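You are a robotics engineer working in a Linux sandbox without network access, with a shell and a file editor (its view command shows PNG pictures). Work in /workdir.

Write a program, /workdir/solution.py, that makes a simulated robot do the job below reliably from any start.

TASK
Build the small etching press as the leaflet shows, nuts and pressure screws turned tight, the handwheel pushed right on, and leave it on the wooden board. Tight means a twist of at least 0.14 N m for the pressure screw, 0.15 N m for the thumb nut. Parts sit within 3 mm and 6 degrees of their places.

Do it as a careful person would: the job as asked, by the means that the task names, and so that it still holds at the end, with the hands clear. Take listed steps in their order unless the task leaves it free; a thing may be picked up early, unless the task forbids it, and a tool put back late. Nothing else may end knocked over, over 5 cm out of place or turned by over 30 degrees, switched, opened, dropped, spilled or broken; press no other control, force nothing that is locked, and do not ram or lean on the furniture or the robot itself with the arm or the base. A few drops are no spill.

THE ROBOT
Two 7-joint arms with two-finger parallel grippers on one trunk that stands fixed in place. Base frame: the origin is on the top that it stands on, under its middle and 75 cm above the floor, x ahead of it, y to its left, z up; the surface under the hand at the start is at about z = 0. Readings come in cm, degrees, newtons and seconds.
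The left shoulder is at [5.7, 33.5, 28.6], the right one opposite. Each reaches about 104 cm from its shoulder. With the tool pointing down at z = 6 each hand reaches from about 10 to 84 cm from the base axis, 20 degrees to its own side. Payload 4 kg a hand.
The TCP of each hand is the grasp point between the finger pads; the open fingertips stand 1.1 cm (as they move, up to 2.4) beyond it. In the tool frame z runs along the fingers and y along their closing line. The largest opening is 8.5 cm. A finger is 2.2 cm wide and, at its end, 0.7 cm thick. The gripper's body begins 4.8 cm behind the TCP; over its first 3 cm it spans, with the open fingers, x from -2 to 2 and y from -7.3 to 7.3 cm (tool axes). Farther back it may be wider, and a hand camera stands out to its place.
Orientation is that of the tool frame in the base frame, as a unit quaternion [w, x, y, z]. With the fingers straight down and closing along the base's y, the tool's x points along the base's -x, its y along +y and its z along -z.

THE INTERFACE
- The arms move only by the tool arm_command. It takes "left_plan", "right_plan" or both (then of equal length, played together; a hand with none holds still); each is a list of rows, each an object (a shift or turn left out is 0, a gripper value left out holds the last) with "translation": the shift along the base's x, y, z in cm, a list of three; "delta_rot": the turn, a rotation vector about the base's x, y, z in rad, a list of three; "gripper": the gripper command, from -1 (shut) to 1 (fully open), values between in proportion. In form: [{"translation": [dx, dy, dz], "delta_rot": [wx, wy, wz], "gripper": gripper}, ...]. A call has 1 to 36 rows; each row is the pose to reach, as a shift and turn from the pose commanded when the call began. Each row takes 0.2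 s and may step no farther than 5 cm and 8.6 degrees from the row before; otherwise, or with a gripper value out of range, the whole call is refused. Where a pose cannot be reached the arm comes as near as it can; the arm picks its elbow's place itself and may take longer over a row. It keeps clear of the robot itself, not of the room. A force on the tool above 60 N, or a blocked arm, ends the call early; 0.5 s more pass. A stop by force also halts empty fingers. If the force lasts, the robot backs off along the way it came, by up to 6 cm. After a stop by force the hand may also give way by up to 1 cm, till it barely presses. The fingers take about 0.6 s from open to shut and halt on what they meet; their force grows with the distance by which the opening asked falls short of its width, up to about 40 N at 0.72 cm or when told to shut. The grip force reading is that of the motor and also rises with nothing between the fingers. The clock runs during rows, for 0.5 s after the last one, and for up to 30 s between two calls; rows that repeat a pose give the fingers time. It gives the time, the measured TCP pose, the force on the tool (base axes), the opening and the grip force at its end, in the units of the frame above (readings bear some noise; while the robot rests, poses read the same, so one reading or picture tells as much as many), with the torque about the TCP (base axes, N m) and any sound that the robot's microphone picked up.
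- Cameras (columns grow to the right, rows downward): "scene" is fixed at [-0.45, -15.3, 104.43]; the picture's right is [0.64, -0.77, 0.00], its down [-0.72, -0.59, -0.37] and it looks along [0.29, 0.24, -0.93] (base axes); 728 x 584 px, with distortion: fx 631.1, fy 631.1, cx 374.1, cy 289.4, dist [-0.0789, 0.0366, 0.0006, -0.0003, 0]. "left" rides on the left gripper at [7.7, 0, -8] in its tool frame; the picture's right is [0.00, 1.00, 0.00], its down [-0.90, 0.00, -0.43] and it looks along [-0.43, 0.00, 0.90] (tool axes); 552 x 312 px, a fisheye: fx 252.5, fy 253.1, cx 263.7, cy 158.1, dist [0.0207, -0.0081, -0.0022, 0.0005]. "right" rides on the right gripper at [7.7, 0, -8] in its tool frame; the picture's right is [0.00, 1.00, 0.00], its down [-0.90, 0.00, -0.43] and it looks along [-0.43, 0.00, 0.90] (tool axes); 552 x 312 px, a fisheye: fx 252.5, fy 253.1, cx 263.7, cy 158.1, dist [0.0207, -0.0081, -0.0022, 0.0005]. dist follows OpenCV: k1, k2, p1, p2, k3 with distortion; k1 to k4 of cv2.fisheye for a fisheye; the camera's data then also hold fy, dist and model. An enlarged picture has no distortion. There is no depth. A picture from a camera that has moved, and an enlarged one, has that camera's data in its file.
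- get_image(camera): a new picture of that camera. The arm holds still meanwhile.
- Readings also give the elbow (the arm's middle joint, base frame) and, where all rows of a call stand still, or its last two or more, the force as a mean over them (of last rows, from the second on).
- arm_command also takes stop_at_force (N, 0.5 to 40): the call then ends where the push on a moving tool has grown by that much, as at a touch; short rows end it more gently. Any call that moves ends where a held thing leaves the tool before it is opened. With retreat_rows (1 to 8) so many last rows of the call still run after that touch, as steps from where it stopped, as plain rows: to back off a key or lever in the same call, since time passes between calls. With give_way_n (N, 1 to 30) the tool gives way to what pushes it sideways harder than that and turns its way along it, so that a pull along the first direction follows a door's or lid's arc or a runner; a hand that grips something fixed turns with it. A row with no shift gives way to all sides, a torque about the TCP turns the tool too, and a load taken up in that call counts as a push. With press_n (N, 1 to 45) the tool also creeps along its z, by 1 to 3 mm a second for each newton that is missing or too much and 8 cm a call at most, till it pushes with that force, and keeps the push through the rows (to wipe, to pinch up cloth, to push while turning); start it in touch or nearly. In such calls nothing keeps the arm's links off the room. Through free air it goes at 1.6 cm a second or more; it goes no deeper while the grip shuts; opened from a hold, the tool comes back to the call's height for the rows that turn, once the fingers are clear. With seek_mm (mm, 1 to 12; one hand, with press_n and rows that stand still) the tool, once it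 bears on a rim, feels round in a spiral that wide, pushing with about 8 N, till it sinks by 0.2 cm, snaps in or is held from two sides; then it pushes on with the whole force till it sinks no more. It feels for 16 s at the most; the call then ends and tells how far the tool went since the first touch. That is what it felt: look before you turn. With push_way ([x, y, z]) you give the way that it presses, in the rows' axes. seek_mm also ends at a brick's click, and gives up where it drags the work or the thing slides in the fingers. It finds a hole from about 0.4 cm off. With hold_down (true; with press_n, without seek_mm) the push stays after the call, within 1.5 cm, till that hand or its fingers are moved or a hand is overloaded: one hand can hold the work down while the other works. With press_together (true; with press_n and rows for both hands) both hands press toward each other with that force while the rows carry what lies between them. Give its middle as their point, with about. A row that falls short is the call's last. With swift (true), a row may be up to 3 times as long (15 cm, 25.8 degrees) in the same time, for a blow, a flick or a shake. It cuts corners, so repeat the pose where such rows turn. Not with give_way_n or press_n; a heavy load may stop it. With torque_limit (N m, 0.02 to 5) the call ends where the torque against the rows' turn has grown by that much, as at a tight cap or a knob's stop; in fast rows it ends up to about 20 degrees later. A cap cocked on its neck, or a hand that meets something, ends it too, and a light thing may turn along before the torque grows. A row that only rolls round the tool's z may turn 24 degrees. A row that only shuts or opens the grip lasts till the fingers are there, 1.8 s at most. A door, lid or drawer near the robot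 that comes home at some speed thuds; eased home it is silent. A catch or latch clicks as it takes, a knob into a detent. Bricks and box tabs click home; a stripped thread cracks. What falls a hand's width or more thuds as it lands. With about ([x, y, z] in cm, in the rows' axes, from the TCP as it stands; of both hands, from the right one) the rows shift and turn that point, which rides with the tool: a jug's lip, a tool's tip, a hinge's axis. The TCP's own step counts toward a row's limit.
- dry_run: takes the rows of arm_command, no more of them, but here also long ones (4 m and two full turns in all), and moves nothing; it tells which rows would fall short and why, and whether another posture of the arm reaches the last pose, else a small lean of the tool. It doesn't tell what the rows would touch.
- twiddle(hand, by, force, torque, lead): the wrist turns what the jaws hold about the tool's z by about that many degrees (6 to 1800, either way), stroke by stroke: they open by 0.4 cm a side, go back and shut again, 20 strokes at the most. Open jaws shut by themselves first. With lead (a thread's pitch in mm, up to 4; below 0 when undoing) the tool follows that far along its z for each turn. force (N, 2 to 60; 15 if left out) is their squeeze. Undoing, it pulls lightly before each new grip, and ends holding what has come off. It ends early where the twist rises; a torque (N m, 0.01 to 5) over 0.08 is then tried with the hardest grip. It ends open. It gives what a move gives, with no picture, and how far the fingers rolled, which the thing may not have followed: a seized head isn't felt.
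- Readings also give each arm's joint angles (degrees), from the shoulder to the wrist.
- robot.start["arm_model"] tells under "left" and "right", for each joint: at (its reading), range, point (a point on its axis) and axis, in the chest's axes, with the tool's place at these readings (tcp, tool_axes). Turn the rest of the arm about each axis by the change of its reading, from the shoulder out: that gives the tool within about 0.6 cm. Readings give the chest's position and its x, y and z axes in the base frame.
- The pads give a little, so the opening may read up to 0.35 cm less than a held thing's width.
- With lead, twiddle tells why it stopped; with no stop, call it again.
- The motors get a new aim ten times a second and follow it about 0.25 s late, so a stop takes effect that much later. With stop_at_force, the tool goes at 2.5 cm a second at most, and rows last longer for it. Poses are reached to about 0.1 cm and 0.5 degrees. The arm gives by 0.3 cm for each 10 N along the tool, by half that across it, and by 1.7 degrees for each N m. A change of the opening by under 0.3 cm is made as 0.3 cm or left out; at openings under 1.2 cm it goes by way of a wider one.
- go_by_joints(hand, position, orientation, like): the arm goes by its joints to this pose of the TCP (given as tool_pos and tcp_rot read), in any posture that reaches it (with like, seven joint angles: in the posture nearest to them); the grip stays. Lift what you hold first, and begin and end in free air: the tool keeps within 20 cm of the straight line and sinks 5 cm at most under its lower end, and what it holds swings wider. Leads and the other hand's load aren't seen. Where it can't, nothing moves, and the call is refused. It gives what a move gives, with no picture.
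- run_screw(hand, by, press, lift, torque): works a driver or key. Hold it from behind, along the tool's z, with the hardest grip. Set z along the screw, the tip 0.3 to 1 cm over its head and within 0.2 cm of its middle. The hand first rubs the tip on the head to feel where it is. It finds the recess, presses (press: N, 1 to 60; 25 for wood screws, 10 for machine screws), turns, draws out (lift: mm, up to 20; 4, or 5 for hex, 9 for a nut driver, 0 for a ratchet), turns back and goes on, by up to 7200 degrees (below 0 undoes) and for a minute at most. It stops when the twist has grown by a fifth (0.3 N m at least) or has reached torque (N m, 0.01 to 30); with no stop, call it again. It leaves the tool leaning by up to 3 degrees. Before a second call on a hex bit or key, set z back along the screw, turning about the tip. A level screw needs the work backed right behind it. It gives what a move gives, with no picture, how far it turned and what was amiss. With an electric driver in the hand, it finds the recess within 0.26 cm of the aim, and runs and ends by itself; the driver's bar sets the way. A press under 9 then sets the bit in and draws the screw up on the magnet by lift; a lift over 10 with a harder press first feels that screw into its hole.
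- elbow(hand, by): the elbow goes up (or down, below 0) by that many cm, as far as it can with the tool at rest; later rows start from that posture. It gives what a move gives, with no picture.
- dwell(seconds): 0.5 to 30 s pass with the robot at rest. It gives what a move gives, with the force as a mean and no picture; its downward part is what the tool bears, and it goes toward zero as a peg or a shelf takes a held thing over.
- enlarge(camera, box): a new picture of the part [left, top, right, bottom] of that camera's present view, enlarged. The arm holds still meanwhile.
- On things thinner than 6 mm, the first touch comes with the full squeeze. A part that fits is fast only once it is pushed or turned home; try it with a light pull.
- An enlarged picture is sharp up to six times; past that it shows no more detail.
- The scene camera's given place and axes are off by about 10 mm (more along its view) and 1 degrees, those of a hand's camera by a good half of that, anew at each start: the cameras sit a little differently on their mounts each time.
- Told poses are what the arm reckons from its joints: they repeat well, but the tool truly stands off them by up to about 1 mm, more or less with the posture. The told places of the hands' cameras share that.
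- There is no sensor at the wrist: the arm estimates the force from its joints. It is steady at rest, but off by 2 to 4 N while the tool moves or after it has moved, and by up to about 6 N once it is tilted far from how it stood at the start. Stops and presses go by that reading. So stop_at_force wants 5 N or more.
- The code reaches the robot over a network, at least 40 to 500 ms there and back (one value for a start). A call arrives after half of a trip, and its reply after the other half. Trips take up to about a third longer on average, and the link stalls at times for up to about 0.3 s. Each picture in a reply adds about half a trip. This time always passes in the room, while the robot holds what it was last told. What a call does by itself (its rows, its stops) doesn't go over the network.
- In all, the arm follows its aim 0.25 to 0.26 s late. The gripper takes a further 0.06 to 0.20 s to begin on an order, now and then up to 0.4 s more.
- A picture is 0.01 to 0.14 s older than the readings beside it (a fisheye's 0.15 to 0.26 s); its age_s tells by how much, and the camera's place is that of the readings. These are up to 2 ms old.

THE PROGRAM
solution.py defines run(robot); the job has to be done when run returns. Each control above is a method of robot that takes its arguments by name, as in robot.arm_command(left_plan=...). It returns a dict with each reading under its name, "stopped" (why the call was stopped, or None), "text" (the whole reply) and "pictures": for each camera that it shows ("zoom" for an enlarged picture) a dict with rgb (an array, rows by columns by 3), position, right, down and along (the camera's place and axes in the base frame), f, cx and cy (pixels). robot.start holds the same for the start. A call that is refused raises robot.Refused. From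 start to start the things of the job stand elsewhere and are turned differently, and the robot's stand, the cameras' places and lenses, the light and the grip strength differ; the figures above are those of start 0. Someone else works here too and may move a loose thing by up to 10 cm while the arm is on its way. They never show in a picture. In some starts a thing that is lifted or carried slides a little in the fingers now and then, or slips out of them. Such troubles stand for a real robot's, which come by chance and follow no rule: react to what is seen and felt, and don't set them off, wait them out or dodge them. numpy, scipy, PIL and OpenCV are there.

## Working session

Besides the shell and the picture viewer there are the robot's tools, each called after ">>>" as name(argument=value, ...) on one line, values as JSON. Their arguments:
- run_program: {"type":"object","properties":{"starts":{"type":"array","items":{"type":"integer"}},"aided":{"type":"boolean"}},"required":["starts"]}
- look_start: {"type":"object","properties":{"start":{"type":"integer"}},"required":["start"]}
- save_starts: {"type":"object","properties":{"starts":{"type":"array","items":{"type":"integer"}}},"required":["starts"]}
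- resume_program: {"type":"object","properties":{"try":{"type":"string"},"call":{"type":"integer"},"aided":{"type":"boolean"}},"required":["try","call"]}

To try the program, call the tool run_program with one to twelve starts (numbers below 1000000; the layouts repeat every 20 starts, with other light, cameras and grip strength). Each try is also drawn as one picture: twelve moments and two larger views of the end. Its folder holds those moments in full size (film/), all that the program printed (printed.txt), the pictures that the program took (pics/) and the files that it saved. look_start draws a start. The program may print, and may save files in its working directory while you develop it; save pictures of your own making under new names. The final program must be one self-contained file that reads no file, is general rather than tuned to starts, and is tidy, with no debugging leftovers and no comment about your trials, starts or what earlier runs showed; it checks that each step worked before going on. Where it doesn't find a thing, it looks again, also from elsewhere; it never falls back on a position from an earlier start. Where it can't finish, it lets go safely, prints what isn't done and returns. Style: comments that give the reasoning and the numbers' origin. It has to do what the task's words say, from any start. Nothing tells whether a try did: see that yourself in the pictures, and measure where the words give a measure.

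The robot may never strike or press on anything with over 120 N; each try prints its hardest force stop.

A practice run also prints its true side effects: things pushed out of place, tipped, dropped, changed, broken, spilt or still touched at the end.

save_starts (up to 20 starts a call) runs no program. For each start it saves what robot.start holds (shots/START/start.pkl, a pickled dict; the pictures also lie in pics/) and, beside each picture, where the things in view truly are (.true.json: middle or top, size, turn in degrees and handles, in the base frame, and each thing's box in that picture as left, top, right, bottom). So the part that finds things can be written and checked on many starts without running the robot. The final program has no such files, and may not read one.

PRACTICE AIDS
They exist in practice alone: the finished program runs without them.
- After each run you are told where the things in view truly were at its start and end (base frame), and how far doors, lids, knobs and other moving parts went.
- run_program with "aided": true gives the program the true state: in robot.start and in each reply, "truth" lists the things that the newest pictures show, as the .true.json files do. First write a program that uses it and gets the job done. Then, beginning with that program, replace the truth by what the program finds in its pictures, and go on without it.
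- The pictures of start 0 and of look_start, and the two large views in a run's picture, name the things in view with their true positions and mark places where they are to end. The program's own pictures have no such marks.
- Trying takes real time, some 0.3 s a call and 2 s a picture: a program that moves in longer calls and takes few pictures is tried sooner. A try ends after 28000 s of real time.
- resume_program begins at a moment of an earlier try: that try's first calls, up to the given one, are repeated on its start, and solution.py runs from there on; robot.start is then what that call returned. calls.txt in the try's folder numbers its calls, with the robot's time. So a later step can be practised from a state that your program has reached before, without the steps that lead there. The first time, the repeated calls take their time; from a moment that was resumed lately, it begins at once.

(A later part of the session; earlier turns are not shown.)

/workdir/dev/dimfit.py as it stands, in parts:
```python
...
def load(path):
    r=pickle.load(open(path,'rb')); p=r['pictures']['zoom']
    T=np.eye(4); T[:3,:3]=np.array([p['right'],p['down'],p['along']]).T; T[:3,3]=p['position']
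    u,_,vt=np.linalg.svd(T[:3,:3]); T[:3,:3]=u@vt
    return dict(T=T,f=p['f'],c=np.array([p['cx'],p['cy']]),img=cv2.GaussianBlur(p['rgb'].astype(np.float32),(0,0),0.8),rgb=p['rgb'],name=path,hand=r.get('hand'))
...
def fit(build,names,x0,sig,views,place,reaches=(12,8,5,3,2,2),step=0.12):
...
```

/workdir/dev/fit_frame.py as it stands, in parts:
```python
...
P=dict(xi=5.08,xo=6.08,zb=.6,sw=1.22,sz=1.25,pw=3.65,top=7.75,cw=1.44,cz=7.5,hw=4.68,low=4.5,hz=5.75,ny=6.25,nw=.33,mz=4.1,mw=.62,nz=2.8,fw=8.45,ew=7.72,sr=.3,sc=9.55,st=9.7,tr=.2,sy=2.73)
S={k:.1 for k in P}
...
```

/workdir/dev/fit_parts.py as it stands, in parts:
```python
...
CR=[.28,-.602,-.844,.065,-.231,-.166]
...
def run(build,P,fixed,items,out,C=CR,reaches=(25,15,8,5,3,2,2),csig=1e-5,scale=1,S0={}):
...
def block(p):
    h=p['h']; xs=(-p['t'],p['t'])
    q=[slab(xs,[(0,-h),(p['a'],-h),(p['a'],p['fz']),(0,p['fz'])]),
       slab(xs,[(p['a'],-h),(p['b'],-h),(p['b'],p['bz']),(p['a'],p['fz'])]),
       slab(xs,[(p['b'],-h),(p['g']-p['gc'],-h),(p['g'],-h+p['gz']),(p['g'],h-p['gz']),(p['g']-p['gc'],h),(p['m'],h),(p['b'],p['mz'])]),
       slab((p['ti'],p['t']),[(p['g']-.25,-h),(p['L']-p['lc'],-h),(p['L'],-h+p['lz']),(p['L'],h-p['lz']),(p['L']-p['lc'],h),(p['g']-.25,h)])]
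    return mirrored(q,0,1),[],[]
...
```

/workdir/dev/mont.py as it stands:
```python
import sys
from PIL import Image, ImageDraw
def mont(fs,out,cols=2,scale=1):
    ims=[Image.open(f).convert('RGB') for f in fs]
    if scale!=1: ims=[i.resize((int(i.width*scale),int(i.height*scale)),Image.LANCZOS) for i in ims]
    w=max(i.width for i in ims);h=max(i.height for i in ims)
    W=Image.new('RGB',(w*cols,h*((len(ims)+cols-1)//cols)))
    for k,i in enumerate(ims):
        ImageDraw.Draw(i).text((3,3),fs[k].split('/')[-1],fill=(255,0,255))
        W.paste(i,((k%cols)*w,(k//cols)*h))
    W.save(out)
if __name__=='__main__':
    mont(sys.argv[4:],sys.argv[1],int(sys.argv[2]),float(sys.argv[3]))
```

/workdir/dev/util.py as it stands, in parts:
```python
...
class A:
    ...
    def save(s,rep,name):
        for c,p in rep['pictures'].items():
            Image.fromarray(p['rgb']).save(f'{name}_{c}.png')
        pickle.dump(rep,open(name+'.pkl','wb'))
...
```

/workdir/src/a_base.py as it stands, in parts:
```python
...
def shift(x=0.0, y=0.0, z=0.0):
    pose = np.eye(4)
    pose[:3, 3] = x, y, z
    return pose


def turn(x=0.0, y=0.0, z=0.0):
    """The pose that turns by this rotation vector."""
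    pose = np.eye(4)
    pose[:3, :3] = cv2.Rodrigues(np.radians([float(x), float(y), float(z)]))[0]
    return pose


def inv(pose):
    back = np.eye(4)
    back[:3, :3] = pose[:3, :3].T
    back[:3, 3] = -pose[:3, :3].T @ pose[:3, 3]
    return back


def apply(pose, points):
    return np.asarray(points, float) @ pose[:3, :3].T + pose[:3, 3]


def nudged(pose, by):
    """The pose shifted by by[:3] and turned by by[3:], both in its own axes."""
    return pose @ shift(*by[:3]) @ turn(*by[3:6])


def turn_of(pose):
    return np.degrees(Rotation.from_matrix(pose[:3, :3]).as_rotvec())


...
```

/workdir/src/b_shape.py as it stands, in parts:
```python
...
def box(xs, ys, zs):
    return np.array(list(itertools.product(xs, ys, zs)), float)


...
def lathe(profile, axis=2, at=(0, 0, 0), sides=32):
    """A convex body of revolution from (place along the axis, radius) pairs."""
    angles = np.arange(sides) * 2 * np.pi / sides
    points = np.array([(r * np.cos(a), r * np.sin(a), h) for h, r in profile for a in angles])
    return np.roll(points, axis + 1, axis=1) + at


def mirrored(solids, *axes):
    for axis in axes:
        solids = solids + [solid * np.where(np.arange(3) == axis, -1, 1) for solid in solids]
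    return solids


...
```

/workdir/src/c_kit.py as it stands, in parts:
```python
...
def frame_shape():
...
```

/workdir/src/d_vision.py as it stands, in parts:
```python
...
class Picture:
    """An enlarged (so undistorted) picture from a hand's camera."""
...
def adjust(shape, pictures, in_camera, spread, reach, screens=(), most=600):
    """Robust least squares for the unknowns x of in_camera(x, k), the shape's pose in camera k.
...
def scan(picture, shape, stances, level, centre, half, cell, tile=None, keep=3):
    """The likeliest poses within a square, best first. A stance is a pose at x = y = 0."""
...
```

View /tmp/a.png

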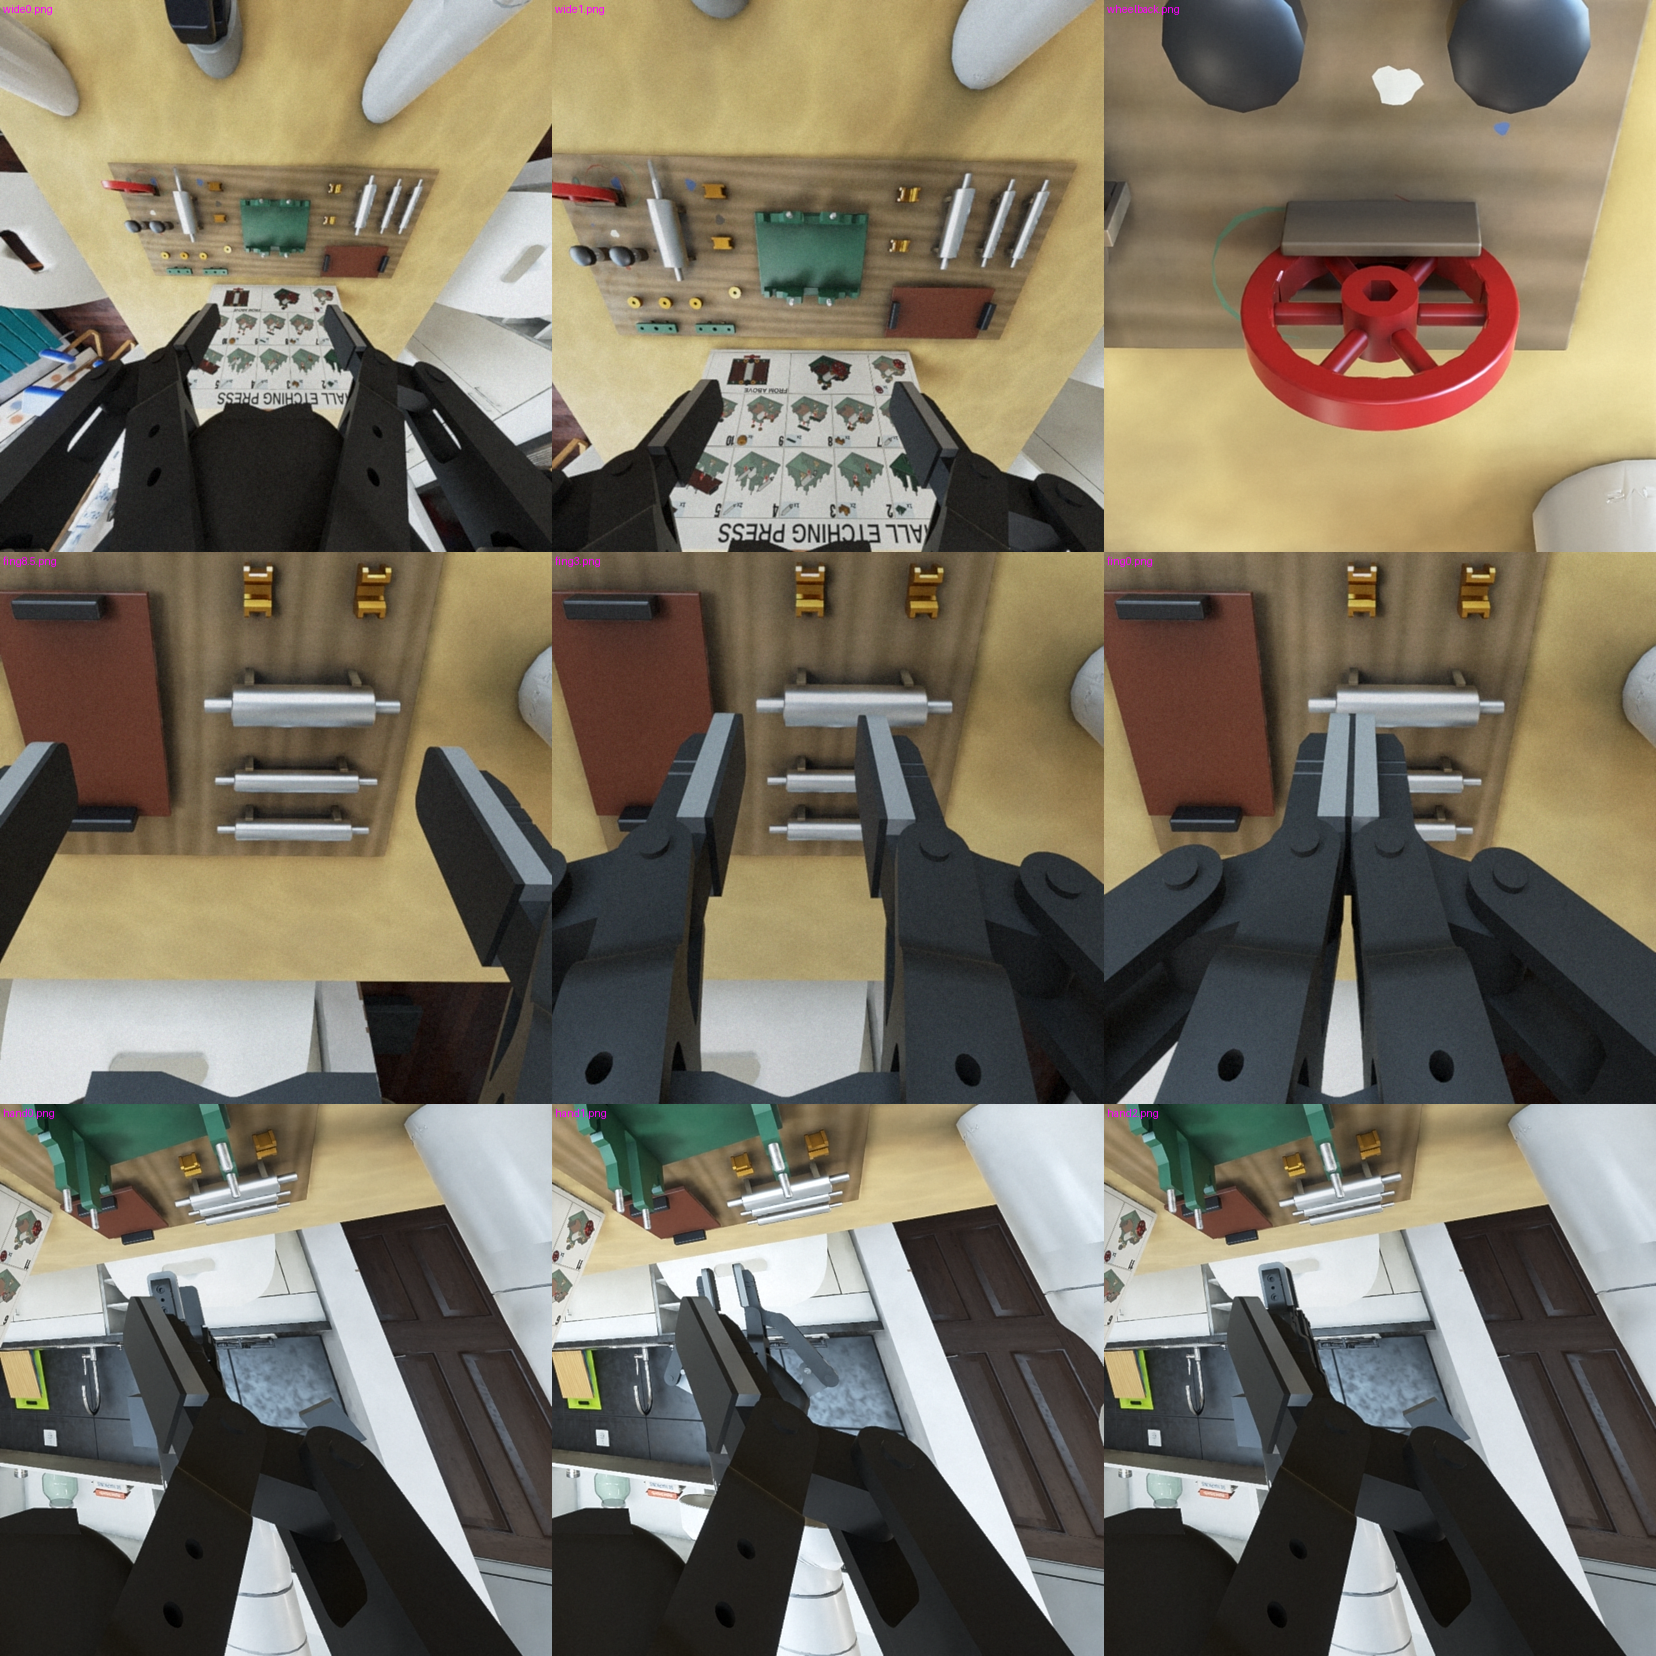

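```bash
cd /workdir; cat > dev/t_cal.py <<'EOF'
import pickle,time
for f in 'a_base b_shape c_kit d_vision e_arm'.split(): exec(open(f'/workdir/src/{f}.py').read())
FR=frame_shape()
MOUNT=shift(7.7,0,-8)@turn(y=-25.6)@turn(z=90)
def ld(p):
    r=pickle.load(open(p,'rb')); pic=Picture(r['pictures']['zoom'],np.zeros(6))
    tool=r['tool'] if 'tool' in r else np.block([[r['pose'][1],r['pose'][0][:,None]],[np.array([[0,0,0,1]])]])
    pic.tool=tool; return pic
if __name__=='__main__':
  print(np.round(turn_of(MOUNT),2))
  for name,files in (('left',[f'runs/004_start0/cal{n}.pkl' for n in range(5)]),('right',[f'runs/003_start0/F{n}.pkl' for n in range(6)])):
    pics=[ld(f) for f in files]
    F0=shift(31.8,11.1,.9); own=[]
    for p in pics:
        t=time.time()
        c=scan(p,FR,[shift(z=.9)@turn(z=a) for a in range(-12,13,3)],5.5,(31.8,11.1),3,.12)
        x,m,sd=adjust(FR,[p],lambda x,k:inv(p.pose)@nudged(c[0][1],x),[1,1,1,2,2,2],20)
        own.append(inv(p.pose)@nudged(c[0][1],x))
        print(round(c[0][0],2),round(c[1][0],2),np.round(nudged(c[0][1],x)[:3,3],2),round(m,2),np.round(sd,3),round(time.time()-t,2))
    from scipy.optimize import least_squares
    for mode in('cam','tool'):
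        def res(x):
            out=[]
            for p,o in zip(pics,own):
                C=nudged(p.told if mode=='cam' else p.tool@MOUNT,x[:6])
                E=inv(shift(x[6],x[7],.9+5)@turn(z=x[8]))@C@o@shift(z=5)
                out.append(np.r_[E[:3,3]/.03,turn_of(E)/.08])
            return np.concatenate(out)
        s=least_squares(res,[0]*6+[31.8,11.1,0]); print(name,mode,np.round(s.x,3)); print(np.round(s.fun.reshape(-1,6)*([.03]*3+[.08]*3),3))
EOF
python3 dev/t_cal.py
```

```text
[-20.08 -20.08  88.36]
0.29 0.18 [31.44 10.7   1.91] 0.8 [0.01  0.011 0.02  0.104 0.092 0.044] 0.12
0.24 0.13 [31.89 10.47  1.87] 0.82 [0.011 0.01  0.019 0.096 0.122 0.041] 0.12
0.31 0.18 [32.43 10.72  1.85] 0.83 [0.009 0.011 0.021 0.106 0.103 0.049] 0.12
0.25 0.15 [32.78 11.13  2.06] 0.46 [0.015 0.017 0.03  0.158 0.138 0.081] 0.12
0.3 0.21 [31.83 11.68  1.86] 0.86 [0.01  0.013 0.02  0.114 0.091 0.047] 0.12
left cam [-3.0000e-02 -1.1000e-02  1.1210e+00 -8.7000e-02  9.5300e-01 -1.5590e+00
  3.1961e+01  1.0974e+01  5.6600e-01]
[[-0.023  0.014  0.005  0.062 -0.307  0.534]
 [ 0.025 -0.032 -0.035  0.358 -0.123  0.43 ]
 [-0.031  0.126 -0.067  0.272  0.174  0.496]
 [ 0.099 -0.132  0.141  0.143 -1.279 -1.877]
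 [-0.069  0.023 -0.043 -0.205  0.075  0.418]]
left tool [-5.0000e-03 -1.0000e-02  1.1010e+00  1.0000e-02  9.0500e-01 -1.5010e+00
  3.1901e+01  1.1013e+01  4.0300e-01]
[[-0.035  0.014 -0.02   0.052 -0.273  0.517]
 [ 0.029 -0.024 -0.043  0.333 -0.169  0.482]
 [-0.021  0.13  -0.052  0.234  0.11   0.403]
 [ 0.097 -0.142  0.128  0.062 -1.232 -1.871]
 [-0.07   0.022 -0.012 -0.256  0.069  0.469]]
0.4 0.25 [32.81 10.99  0.42] 0.85 [0.011 0.011 0.021 0.109 0.097 0.047] 0.11
0.53 0.36 [32.89 11.02  0.83] 0.85 [0.017 0.008 0.016 0.075 0.072 0.044] 0.12
0.53 0.21 [32.61 11.77  0.69] 0.89 [0.011 0.012 0.018 0.098 0.082 0.041] 0.12
0.43 0.2 [32.02 12.04  0.39] 0.86 [0.009 0.011 0.019 0.107 0.096 0.049] 0.11
0.5 0.28 [32.09 12.12  0.86] 0.85 [0.009 0.018 0.016 0.133 0.086 0.057] 0.11
0.58 0.37 [31.66 12.09  0.7 ] 0.83 [0.009 0.017 0.019 0.14  0.087 0.053] 0.11
right cam [ 0.278 -0.618 -0.819 -0.044 -0.249 -0.112 31.888 11.13  -0.057]
[[ 0.026 -0.029  0.001  0.21  -0.054  0.017]
 [-0.005  0.005 -0.014  0.166  0.018  0.075]
 [-0.065  0.03   0.026  0.048 -0.022 -0.045]
 [-0.015  0.014 -0.034  0.076 -0.154 -0.033]
 [ 0.063 -0.016  0.016 -0.038 -0.014  0.012]
 [-0.004 -0.004 -0.009 -0.024 -0.27  -0.026]]
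right tool [ 0.294 -0.654 -0.795  0.049 -0.242 -0.187 31.85  11.133 -0.104]
[[-0.005 -0.016 -0.027  0.159 -0.03   0.001]
 [ 0.009  0.004  0.     0.098 -0.029 -0.004]
 [-0.033  0.023  0.024  0.03  -0.009 -0.062]
 [-0.021 -0.007 -0.008  0.037 -0.136 -0.065]
 [ 0.055 -0.     0.011 -0.021 -0.017  0.083]
 [-0.005 -0.004  0.004 -0.042 -0.178  0.047]]
```

```bash
cd /workdir; cat > dev/t_cal2.py <<'EOF'
exec(open('/workdir/dev/t_cal.py').read().split("if __name__")[0])
from scipy.optimize import least_squares
np.set_printoptions(suppress=True,linewidth=160)
def calib(files,off=0):
    pics=[ld(f) for f in files]; own=[]
    for p in pics:
        p.centre=p.centre-off
        c=scan(p,FR,[shift(z=.9+z)@turn(z=a) for a in range(-12,13,3) for z in(-1,0,1)],5.5,(31.8,11.1),3,.12)
        x,m,sd=adjust(FR,[p],lambda x,k:inv(p.pose)@nudged(c[0][1],x),[1,1,1,2,2,2],20)
        own.append(inv(p.pose)@nudged(c[0][1],x))
    for mode in('cam','tool'):
        def res(x):
            out=[]
            for p,o in zip(pics,own):
                C=nudged(p.told if mode=='cam' else p.tool@MOUNT,x[:6])
                E=inv(shift(x[6],x[7],.9+5)@turn(z=x[8]))@C@o@shift(z=5)
                out.append(np.r_[E[:3,3]/.03,turn_of(E)/.12])
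            return np.concatenate(out)
        s=least_squares(res,[0]*6+[31.8,11.1,0]); r=s.fun.reshape(-1,6)*([.03]*3+[.12]*3); print(off,mode,np.round(s.x,3),'rms',r.std(0).round(3),'mean',r.mean(0).round(2))
    return s.x
if __name__=='__main__':
  for off in(0,.5):
    calib([f'runs/004_start0/cal{n}.pkl' for n in range(5)],off)
    calib([f'runs/003_start0/F{n}.pkl' for n in range(6)],off)
EOF
python3 dev/t_cal2.py
cat > dev/fit_off.py <<'EOF'
exec(open('/workdir/dev/fit_frame.py').read().split("if __name__")[0])
P.update(xi=5,xo=6,zb=.8,sw=1.22,sz=1.4,pw=3.6,top=7.8,cw=1.42,cz=7.5,hw=4.6,low=4.6,hz=5.8,ny=6.2,nw=.33,mz=4.1,mw=.6,nz=2.9,fw=8.4,ew=7.6,sr=.3,sc=9.55,st=9.7,tr=.2,sy=2.7,c0=.28,c1=-.6,c2=-.84,c3=.06,c4=-.23,c5=-.167,x=31.845,y=11.09)
for k in list(P)[:25]: S[k]=1e-5
for off in(-.5,0,.25,.5,1):
    for v in views: v.setdefault('c0',v['c']); v['c']=v['c0']-off
    print(off,end=' '); fit(build,list(P),list(P.values()),list(S.values()),views,place,reaches=(5,3,2))
EOF
python3 dev/fit_off.py
```

```text
0 cam [ 0.149  0.113  1.105  0.186  0.52  -0.781 31.904 11.025  0.127] rms [0.009 0.009 0.024 0.034 0.029 0.057] mean [-0.    0.   -0.    0.05 -0.04 -0.  ]
0 tool [ 0.176  0.116  1.085  0.285  0.462 -0.698 31.844 11.064 -0.063] rms [0.006 0.005 0.014 0.046 0.031 0.052] mean [ 0.    0.   -0.    0.   -0.04 -0.  ]
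0 cam [ 0.275 -0.618 -0.82  -0.044 -0.241 -0.12  31.888 11.13  -0.046] rms [0.039 0.02  0.02  0.091 0.099 0.04 ] mean [-0.   -0.   -0.    0.07 -0.08  0.  ]
0 tool [ 0.29  -0.653 -0.795  0.05  -0.232 -0.198 31.85  11.133 -0.089] rms [0.028 0.012 0.016 0.068 0.064 0.053] mean [-0.   -0.    0.    0.04 -0.07 -0.  ]
0.5 cam [ 0.14   0.104  1.112  0.224  0.493 -0.82  31.904 11.025  0.169] rms [0.007 0.007 0.023 0.036 0.027 0.056] mean [ 0.    0.   -0.    0.04 -0.03  0.  ]
0.5 tool [ 0.167  0.107  1.092  0.322  0.436 -0.737 31.844 11.064 -0.021] rms [0.005 0.004 0.013 0.047 0.027 0.05 ] mean [ 0.   -0.   -0.    0.   -0.04  0.  ]
0.5 cam [ 0.273 -0.621 -0.815 -0.001 -0.284 -0.131 31.888 11.13  -0.035] rms [0.039 0.019 0.019 0.088 0.096 0.04 ] mean [-0.   -0.   -0.    0.07 -0.08  0.  ]
0.5 tool [ 0.288 -0.657 -0.79   0.092 -0.275 -0.209 31.85  11.134 -0.077] rms [0.028 0.012 0.016 0.065 0.061 0.056] mean [-0.    0.    0.    0.04 -0.07 -0.  ]
-0.5 n 22973 good 0.76 med 0.35
0 n 22973 good 0.78 med 0.33
0.25 n 22973 good 0.77 med 0.34
0.5 n 22973 good 0.77 med 0.37
1 n 22973 good 0.76 med 0.43
```

```bash
cd /workdir; cat > dev/fit_parts3.py <<'EOF'
exec(open('/workdir/dev/fit_parts.py').read().split("if __name__")[0])
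MOUNT=shift(7.7,0,-8)@turn(y=-25.6)@turn(z=90)
_load=load
def load(p):
    v=_load(p); r=pickle.load(open(p,'rb'))
    tool=r['tool'] if 'tool' in r else np.block([[r['pose'][1],r['pose'][0][:,None]],[np.array([[0,0,0,1]])]])
    v['T']=tool@MOUNT; v['tool']=tool; return v
CL=[0.176,0.116,1.085,0.285,0.462,-0.698]; CR=[0.29,-0.653,-0.795,0.05,-0.232,-0.198]
w=sys.argv[1]; D4='/workdir/runs/004_start0/'
if w=='bed':
    def b(p): return [box((-p['w'],p['w']),(-p['L'],p['L']),(0,p['t']))]+mirrored([box((-p['hw'],p['hw']),(p['h0'],p['h1']),(p['t'],p['H']))],1),[],[]
    run(b,dict(w=4.9,L=9,t=.4,hw=2.5,h0=7.7,h1=8.9,H=2.2),[],[(n,shift(41.34,34.57,2.1)) for n in [D4+'p0.pkl',D4+'p1.pkl','bed0','bed1','bed3','bed2']],'/tmp/a.png',C=CL,reaches=(10,8,5,3,3))
def rb(p): return [lathe([(-p['l'],p['R']-p['c']),(-p['l']+p['c'],p['R']),(p['l']-p['c'],p['R']),(p['l'],p['R']-p['c'])],0,sides=48),lathe([(-p['j'],p['r']),(p['j'],p['r'])],0)],[],[]
if w=='lr': run(rb,dict(l=4.6,R=1.4,c=.08,j=6.4,r=.5),['c'],[(n,shift(26.84,33.07,3)) for n in [D4+'p2.pkl',D4+'p3.pkl','lr0']],'/tmp/a.png',C=CL,reaches=(10,8,5,3,3))
if w=='gr': run(rb,dict(l=4.6,R=.8,c=.08,j=6.,r=.3),['c'],[(n,shift(26.84,40.07,2.4)) for n in [D4+'p4.pkl',D4+'p5.pkl','gr0']],'/tmp/a.png',C=CL,reaches=(10,8,5,3,3))
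if w=='ur':
    def b(p): return [lathe([(p['l0'],p['R']-p['c']),(p['l0']+p['c'],p['R']),(p['l1']-p['c'],p['R']),(p['l1'],p['R']-p['c'])],0,sides=48),lathe([(p['j0'],p['r']),(p['j1'],p['r'])],0),apply(turn(x=p['ph']),lathe([(p['e'],p['tr']),(p['e']+p['tl'],p['hr']),(p['j0'],p['hr'])],0,sides=6))],[],[]
    run(b,dict(l0=-4.6,l1=4.6,R=1.8,c=.1,j0=-6.8,j1=6.8,r=.5,ph=0,e=-9.2,tr=.33,tl=.4,hr=.5),['c'],[(f'{k}{n}',shift(28.85,-10.87,3.4)) for k in('ur','ue') for n in range(3)],'/tmp/a.png',C=CR,S0=dict(ph=20),reaches=(10,8,5,3,3))
if w=='pad':
    for o in(8.5,5,3,0):
        n=D4+f'fing{o}.pkl'; v=load(n); op=pickle.load(open(n,'rb'))['opening']; tip=1.1+math.sqrt(5.75**2-(op/2-.55)**2)-4.4
        def b(p):
            s=np.array([(x*sx,y,z) for sx in(-1,1) for x,z in((p['w'],p['tip']-p['L']),(p['w'],p['tip']-.45),(p['w']-.13,p['tip']-.13),(p['w']-.45,p['tip'])) for y in(p['y0'],p['y1'])])
            return [q+(p['dx'],p['dy'],0) for q in mirrored([s],1)],[],[]
        print(op,tip); run(b,dict(w=1.1,tip=tip,L=3.75,y0=op/2+.1,y1=op/2+.7,dx=0,dy=0),['w'],[(n,v['tool'])],f'/tmp/pad{o}.png',C=CL,reaches=(8,5,3,3))
EOF
for w in bed lr gr ur pad; do python3 dev/fit_parts3.py $w | cut -c1-330; cp /tmp/a.png /tmp/$w.png; done; python3 -c "
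from PIL import Image
W=Image.new('RGB',(1656,1104))
W.paste(Image.open('/tmp/bed.png').crop((0,0,1656,552)),(0,0))
for k,o in enumerate((8.5,3,0)): W.paste(Image.open(f'/tmp/pad{o}.png').crop((0,0,552,552)),(552*k,552))
W.save('/tmp/a.png')"
```

```text
n 7381 good 0.83 med 0.37
{'w': 4.881, 'L': 8.974, 't': 0.502, 'hw': 2.471, 'h0': 7.869, 'h1': 8.915, 'H': 2.098, 'c0': 0.176, 'c1': 0.116, 'c2': 1.085, 'c3': 0.285, 'c4': 0.462, 'c5': -0.698}
[[0.0, 0.03, 0.02], [0.0, 0.11, 0.02], [-0.06, 0.02, 0.09], [-0.05, 0.0, -0.06], [0.06, 0.03, -0.08], [-0.06, 0.01, -0.01]]
n 1634 good 0.67 med 0.57
{'l': 4.586, 'R': 1.376, 'c': 0.08, 'j': 6.417, 'r': 0.365, 'c0': 0.176, 'c1': 0.116, 'c2': 1.085, 'c3': 0.285, 'c4': 0.462, 'c5': -0.698}
[[0.02, -0.01, 0.02], [0.01, 0.07, 0.03], [0.03, 0.01, -0.03]]
n 1351 good 0.74 med 0.35
{'l': 4.585, 'R': 0.796, 'c': 0.08, 'j': 6.001, 'r': 0.26, 'c0': 0.176, 'c1': 0.116, 'c2': 1.085, 'c3': 0.285, 'c4': 0.462, 'c5': -0.698}
[[-0.03, 0.08, 0.02], [-0.02, 0.05, 0.0], [-0.02, 0.12, -0.0]]
n 3860 good 0.91 med 0.15
{'l0': -4.623, 'l1': 4.573, 'R': 1.797, 'c': 0.1, 'j0': -6.818, 'j1': 6.768, 'r': 0.501, 'ph': -1.826, 'e': -9.217, 'tr': 0.326, 'tl': 0.397, 'hr': 0.5, 'c0': 0.29, 'c1': -0.653, 'c2': -0.795, 'c3': 0.05, 'c4': -0.232, 'c5': -0.198}
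[[0.01, -0.03, -0.01], [-0.02, 0.0, -0.03], [-0.02, 0.02, -0.03], [0.01, -0.01, -0.02], [-0.01, -0.01, -0.01], [0.0, 0.04, -0.03]]
8.51 1.0972121850099512
n 347 good 0.9 med 0.11
{'w': 1.1, 'tip': 1.124, 'L': 3.923, 'y0': 4.288, 'y1': 4.957, 'dx': -0.01, 'dy': -0.008, 'c0': 0.176, 'c1': 0.116, 'c2': 1.085, 'c3': 0.285, 'c4': 0.462, 'c5': -0.698}
[[-0.0, -0.0, 0.01]]
5.04 2.1019996297667394
n 484 good 0.56 med 0.15
{'w': 1.1, 'tip': 2.152, 'L': 3.989, 'y0': 2.58, 'y1': 3.075, 'dx': 0.177, 'dy': -0.003, 'c0': 0.176, 'c1': 0.116, 'c2': 1.085, 'c3': 0.285, 'c4': 0.462, 'c5': -0.698}
[[0.04, -0.0, 0.01]]
3.04 2.3675920812987243
n 468 good 0.59 med 0.06
{'w': 1.1, 'tip': 2.371, 'L': 3.737, 'y0': 1.677, 'y1': 2.188, 'dx': 0.001, 'dy': -0.009, 'c0': 0.176, 'c1': 0.116, 'c2': 1.085, 'c3': 0.285, 'c4': 0.462, 'c5': -0.698}
[[0.0, -0.0, 0.0]]
0.0 2.4236352085016737
n 408 good 0.52 med 0.39
{'w': 1.1, 'tip': 2.448, 'L': 3.84, 'y0': 0.083, 'y1': 0.563, 'dx': 0.052, 'dy': -0.007, 'c0': 0.176, 'c1': 0.116, 'c2': 1.085, 'c3': 0.285, 'c4': 0.462, 'c5': -0.698}
[[0.01, -0.0, 0.01]]
```

View /tmp/a.png

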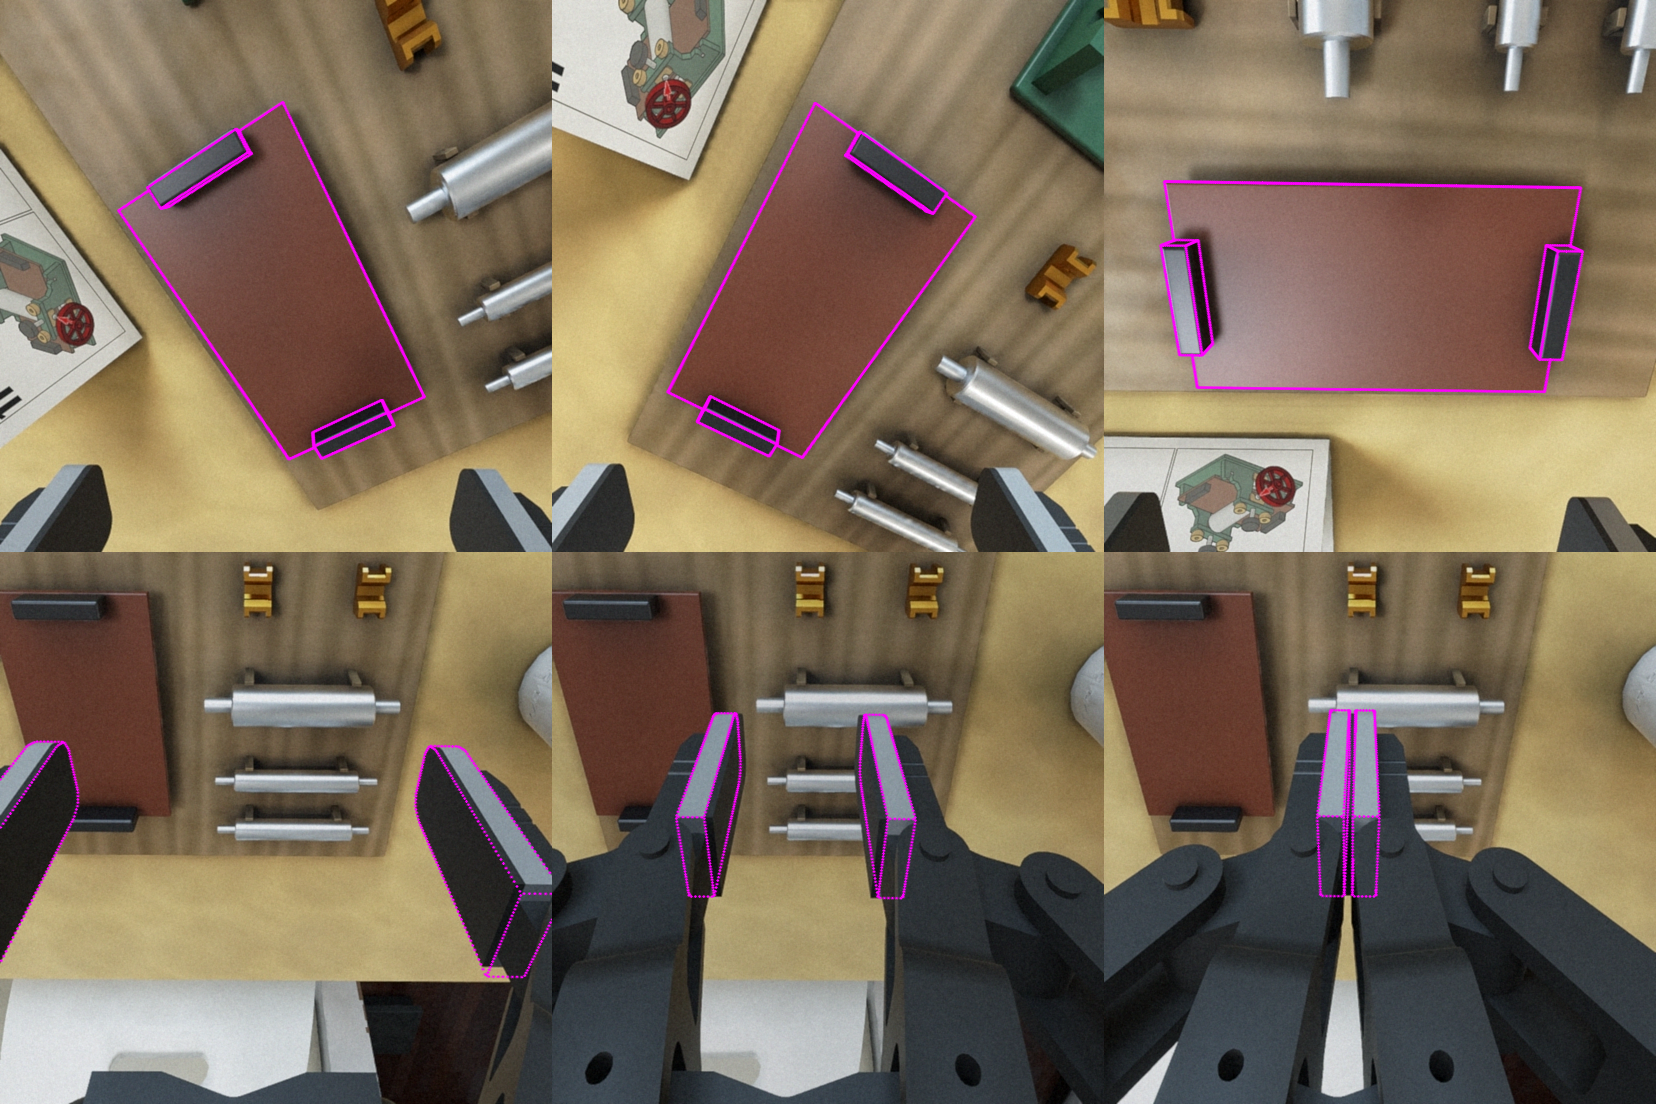

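```bash
cd /workdir
cat > /tmp/lf.py <<'EOF'
import pickle,numpy as np
from scipy.optimize import least_squares
p=pickle.load(open('/workdir/runs/002_start0/z0.pkl','rb'))['pictures']['zoom']
R=np.array([p['right'],p['down'],p['along']])
def pr(P): d=R@(P-p['position']); return np.array([p['cx'],p['cy']])+p['f']*d[:2]/d[2]
def res(x):
    a=np.radians(x[2]); u=np.array([-np.sin(a),np.cos(a),0]); n=np.array([np.cos(a),np.sin(a),0]); c=np.array([x[0],x[1],0]); up=n*x[4]+[0,0,x[5]]
    return np.r_[pr(c+u*x[3]+up)-(192,20),pr(c-u*x[3]+up)-(634,301),pr(c-u*x[3])-(433,576),pr(c+u*x[3])-(77,318)]
s=least_squares(res,[50,11,0,20,10,25]); print(s.x.round(1),s.fun.round(1))
EOF
python3 /tmp/lf.py; python3 dev/mont.py /tmp/a.png 4 0.6 shots/{8,9,10,11,12,13,14,15,16,17,18}/pics/000_scene.png runs/004_start0/hand_s.png
python3 -c "
import pickle
for s in range(20):
    d=pickle.load(open(f'shots/{s}/start.pkl','rb')); print(s,d['left_tool_pos'],d['right_tool_pos'],d['left_tcp_rot'],d['right_tcp_rot'],d['chest position'],d['arm_model']['left']['point'][0],d['arm_model']['right']['point'][0],d['pictures']['left']['f'],d['pictures']['left']['rgb'].shape)
"
```

```text
[49.4 10.2 -0.5 21.  15.6 25.6] [-0.2  0.3  0.  -0.3 -0.1  0.4  0.2 -0.3]
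0 [45.67, 29.47, 29.59] [43.58, -14.69, 31.71] [0.0, 0.0, 1.0, 0.0] [0.001, 0.0, 1.0, 0.0] [-0.01, -0.01, 28.58] [6.0, 33.0, -12.83] [6.0, -33.0, -12.83] 252.5 (312, 552, 3)
1 [43.81, 13.95, 33.59] [48.87, -23.78, 30.73] [0.001, 0.001, 1.0, 0.0] [0.001, 0.0, 1.0, 0.0] [0.01, -0.0, 28.59] [6.0, 33.0, -12.83] [6.0, -33.0, -12.83] 252.5 (312, 552, 3)
2 [44.8, 10.4, 29.18] [52.4, -38.07, 26.32] [0.0, 0.0, 1.0, 0.0] [0.0, 0.0, 1.0, -0.001] [0.0, 0.01, 28.58] [6.0, 33.0, -12.83] [6.0, -33.0, -12.83] 252.5 (312, 552, 3)
3 [44.98, 9.54, 24.67] [48.32, -24.88, 30.81] [0.0, 0.0, 1.0, 0.0] [-0.001, 0.0, 1.0, 0.0] [0.01, 0.01, 28.6] [6.0, 33.0, -12.83] [6.0, -33.0, -12.83] 252.5 (312, 552, 3)
4 [54.31, 1.88, 29.89] [49.74, -44.79, 28.28] [0.0, 0.0, 1.0, 0.0] [0.001, 0.0, 1.0, 0.0] [-0.01, 0.0, 28.6] [6.0, 33.0, -12.83] [6.0, -33.0, -12.83] 252.5 (312, 552, 3)
5 [47.55, 26.33, 27.25] [43.71, -14.24, 29.51] [0.0, 0.0, 1.0, 0.0] [0.0, 0.0, 1.0, 0.0] [-0.01, -0.02, 28.57] [6.0, 33.0, -12.83] [6.0, -33.0, -12.83] 252.5 (312, 552, 3)
6 [41.1, 20.6, 32.24] [44.04, -12.91, 31.69] [0.0, 0.001, 1.0, 0.0] [0.0, -0.001, 1.0, 0.0] [-0.01, -0.01, 28.59] [6.0, 33.0, -12.83] [6.0, -33.0, -12.83] 252.5 (312, 552, 3)
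7 [40.8, 21.31, 31.66] [45.17, -8.58, 26.52] [0.001, -0.001, 1.0, -0.001] [0.001, 0.0, 1.0, 0.001] [0.0, -0.01, 28.59] [6.0, 33.0, -12.83] [6.0, -33.0, -12.83] 252.5 (312, 552, 3)
8 [42.08, 18.54, 32.95] [48.91, -23.6, 29.33] [0.0, 0.0, 1.0, 0.0] [0.0, 0.0, 1.0, 0.0] [-0.0, -0.0, 28.58] [6.0, 33.0, -12.83] [6.0, -33.0, -12.83] 252.5 (312, 552, 3)
9 [47.55, 40.86, 30.15] [37.58, 1.37, 26.14] [0.0, 0.001, 1.0, 0.0] [0.0, 0.0, 1.0, 0.0] [0.01, 0.0, 28.56] [6.0, 33.0, -12.83] [6.0, -33.0, -12.83] 252.5 (312, 552, 3)
10 [45.57, 38.54, 27.33] [37.67, -1.47, 33.92] [0.001, 0.0, 1.0, -0.001] [0.0, 0.0, 1.0, 0.0] [-0.0, -0.01, 28.59] [6.0, 33.0, -12.83] [6.0, -33.0, -12.83] 252.5 (312, 552, 3)
11 [43.3, 15.44, 30.99] [42.64, -17.27, 29.85] [0.0, 0.0, 1.0, 0.0] [0.001, 0.001, 1.0, 0.0] [0.0, 0.01, 28.58] [6.0, 33.0, -12.83] [6.0, -33.0, -12.83] 252.5 (312, 552, 3)
12 [44.71, 10.69, 28.41] [48.99, -23.4, 24.6] [0.0, 0.0, 1.0, 0.0] [-0.001, 0.001, 1.0, 0.0] [-0.0, 0.02, 28.59] [6.0, 33.0, -12.83] [6.0, -33.0, -12.83] 252.5 (312, 552, 3)
13 [43.12, 15.94, 32.95] [46.5, -28.17, 25.49] [-0.001, 0.0, 1.0, 0.0] [0.001, 0.0, 1.0, 0.0] [-0.01, -0.01, 28.57] [6.0, 33.0, -12.83] [6.0, -33.0, -12.83] 252.5 (312, 552, 3)
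14 [53.9, 7.27, 29.14] [46.88, -42.15, 28.43] [0.0, 0.0, 1.0, 0.0] [0.0, 0.0, 1.0, 0.0] [0.02, 0.0, 28.58] [6.0, 33.0, -12.83] [6.0, -33.0, -12.83] 252.5 (312, 552, 3)
15 [50.24, 20.69, 25.53] [48.81, -23.83, 23.5] [0.0, 0.0, 1.0, 0.0] [0.001, -0.001, 1.0, 0.0] [0.0, -0.01, 28.57] [6.0, 33.0, -12.83] [6.0, -33.0, -12.83] 252.5 (312, 552, 3)
16 [41.76, 19.21, 33.61] [52.19, -26.6, 25.28] [0.0, 0.0, 1.0, 0.001] [0.001, 0.0, 1.0, 0.0] [0.02, 0.01, 28.6] [6.0, 33.0, -12.83] [6.0, -33.0, -12.83] 252.5 (312, 552, 3)
17 [50.22, 20.72, 27.08] [42.37, -17.83, 32.83] [0.0, 0.0, 1.0, 0.0] [0.0, 0.001, 1.0, 0.0] [0.0, 0.0, 28.59] [6.0, 33.0, -12.83] [6.0, -33.0, -12.83] 252.5 (312, 552, 3)
18 [48.36, 24.81, 26.62] [43.82, -13.9, 32.15] [0.001, 0.0, 1.0, -0.001] [0.0, 0.0, 1.0, 0.0] [0.01, -0.01, 28.6] [6.0, 33.0, -12.83] [6.0, -33.0, -12.83] 252.5 (312, 552, 3)
19 [50.77, 27.09, 30.64] [43.92, -13.73, 33.29] [0.0, 0.0, 1.0, 0.0] [0.0, 0.001, 1.0, 0.0] [-0.0, 0.0, 28.59] [6.0, 33.0, -12.83] [6.0, -33.0, -12.83] 252.5 (312, 552, 3)
```

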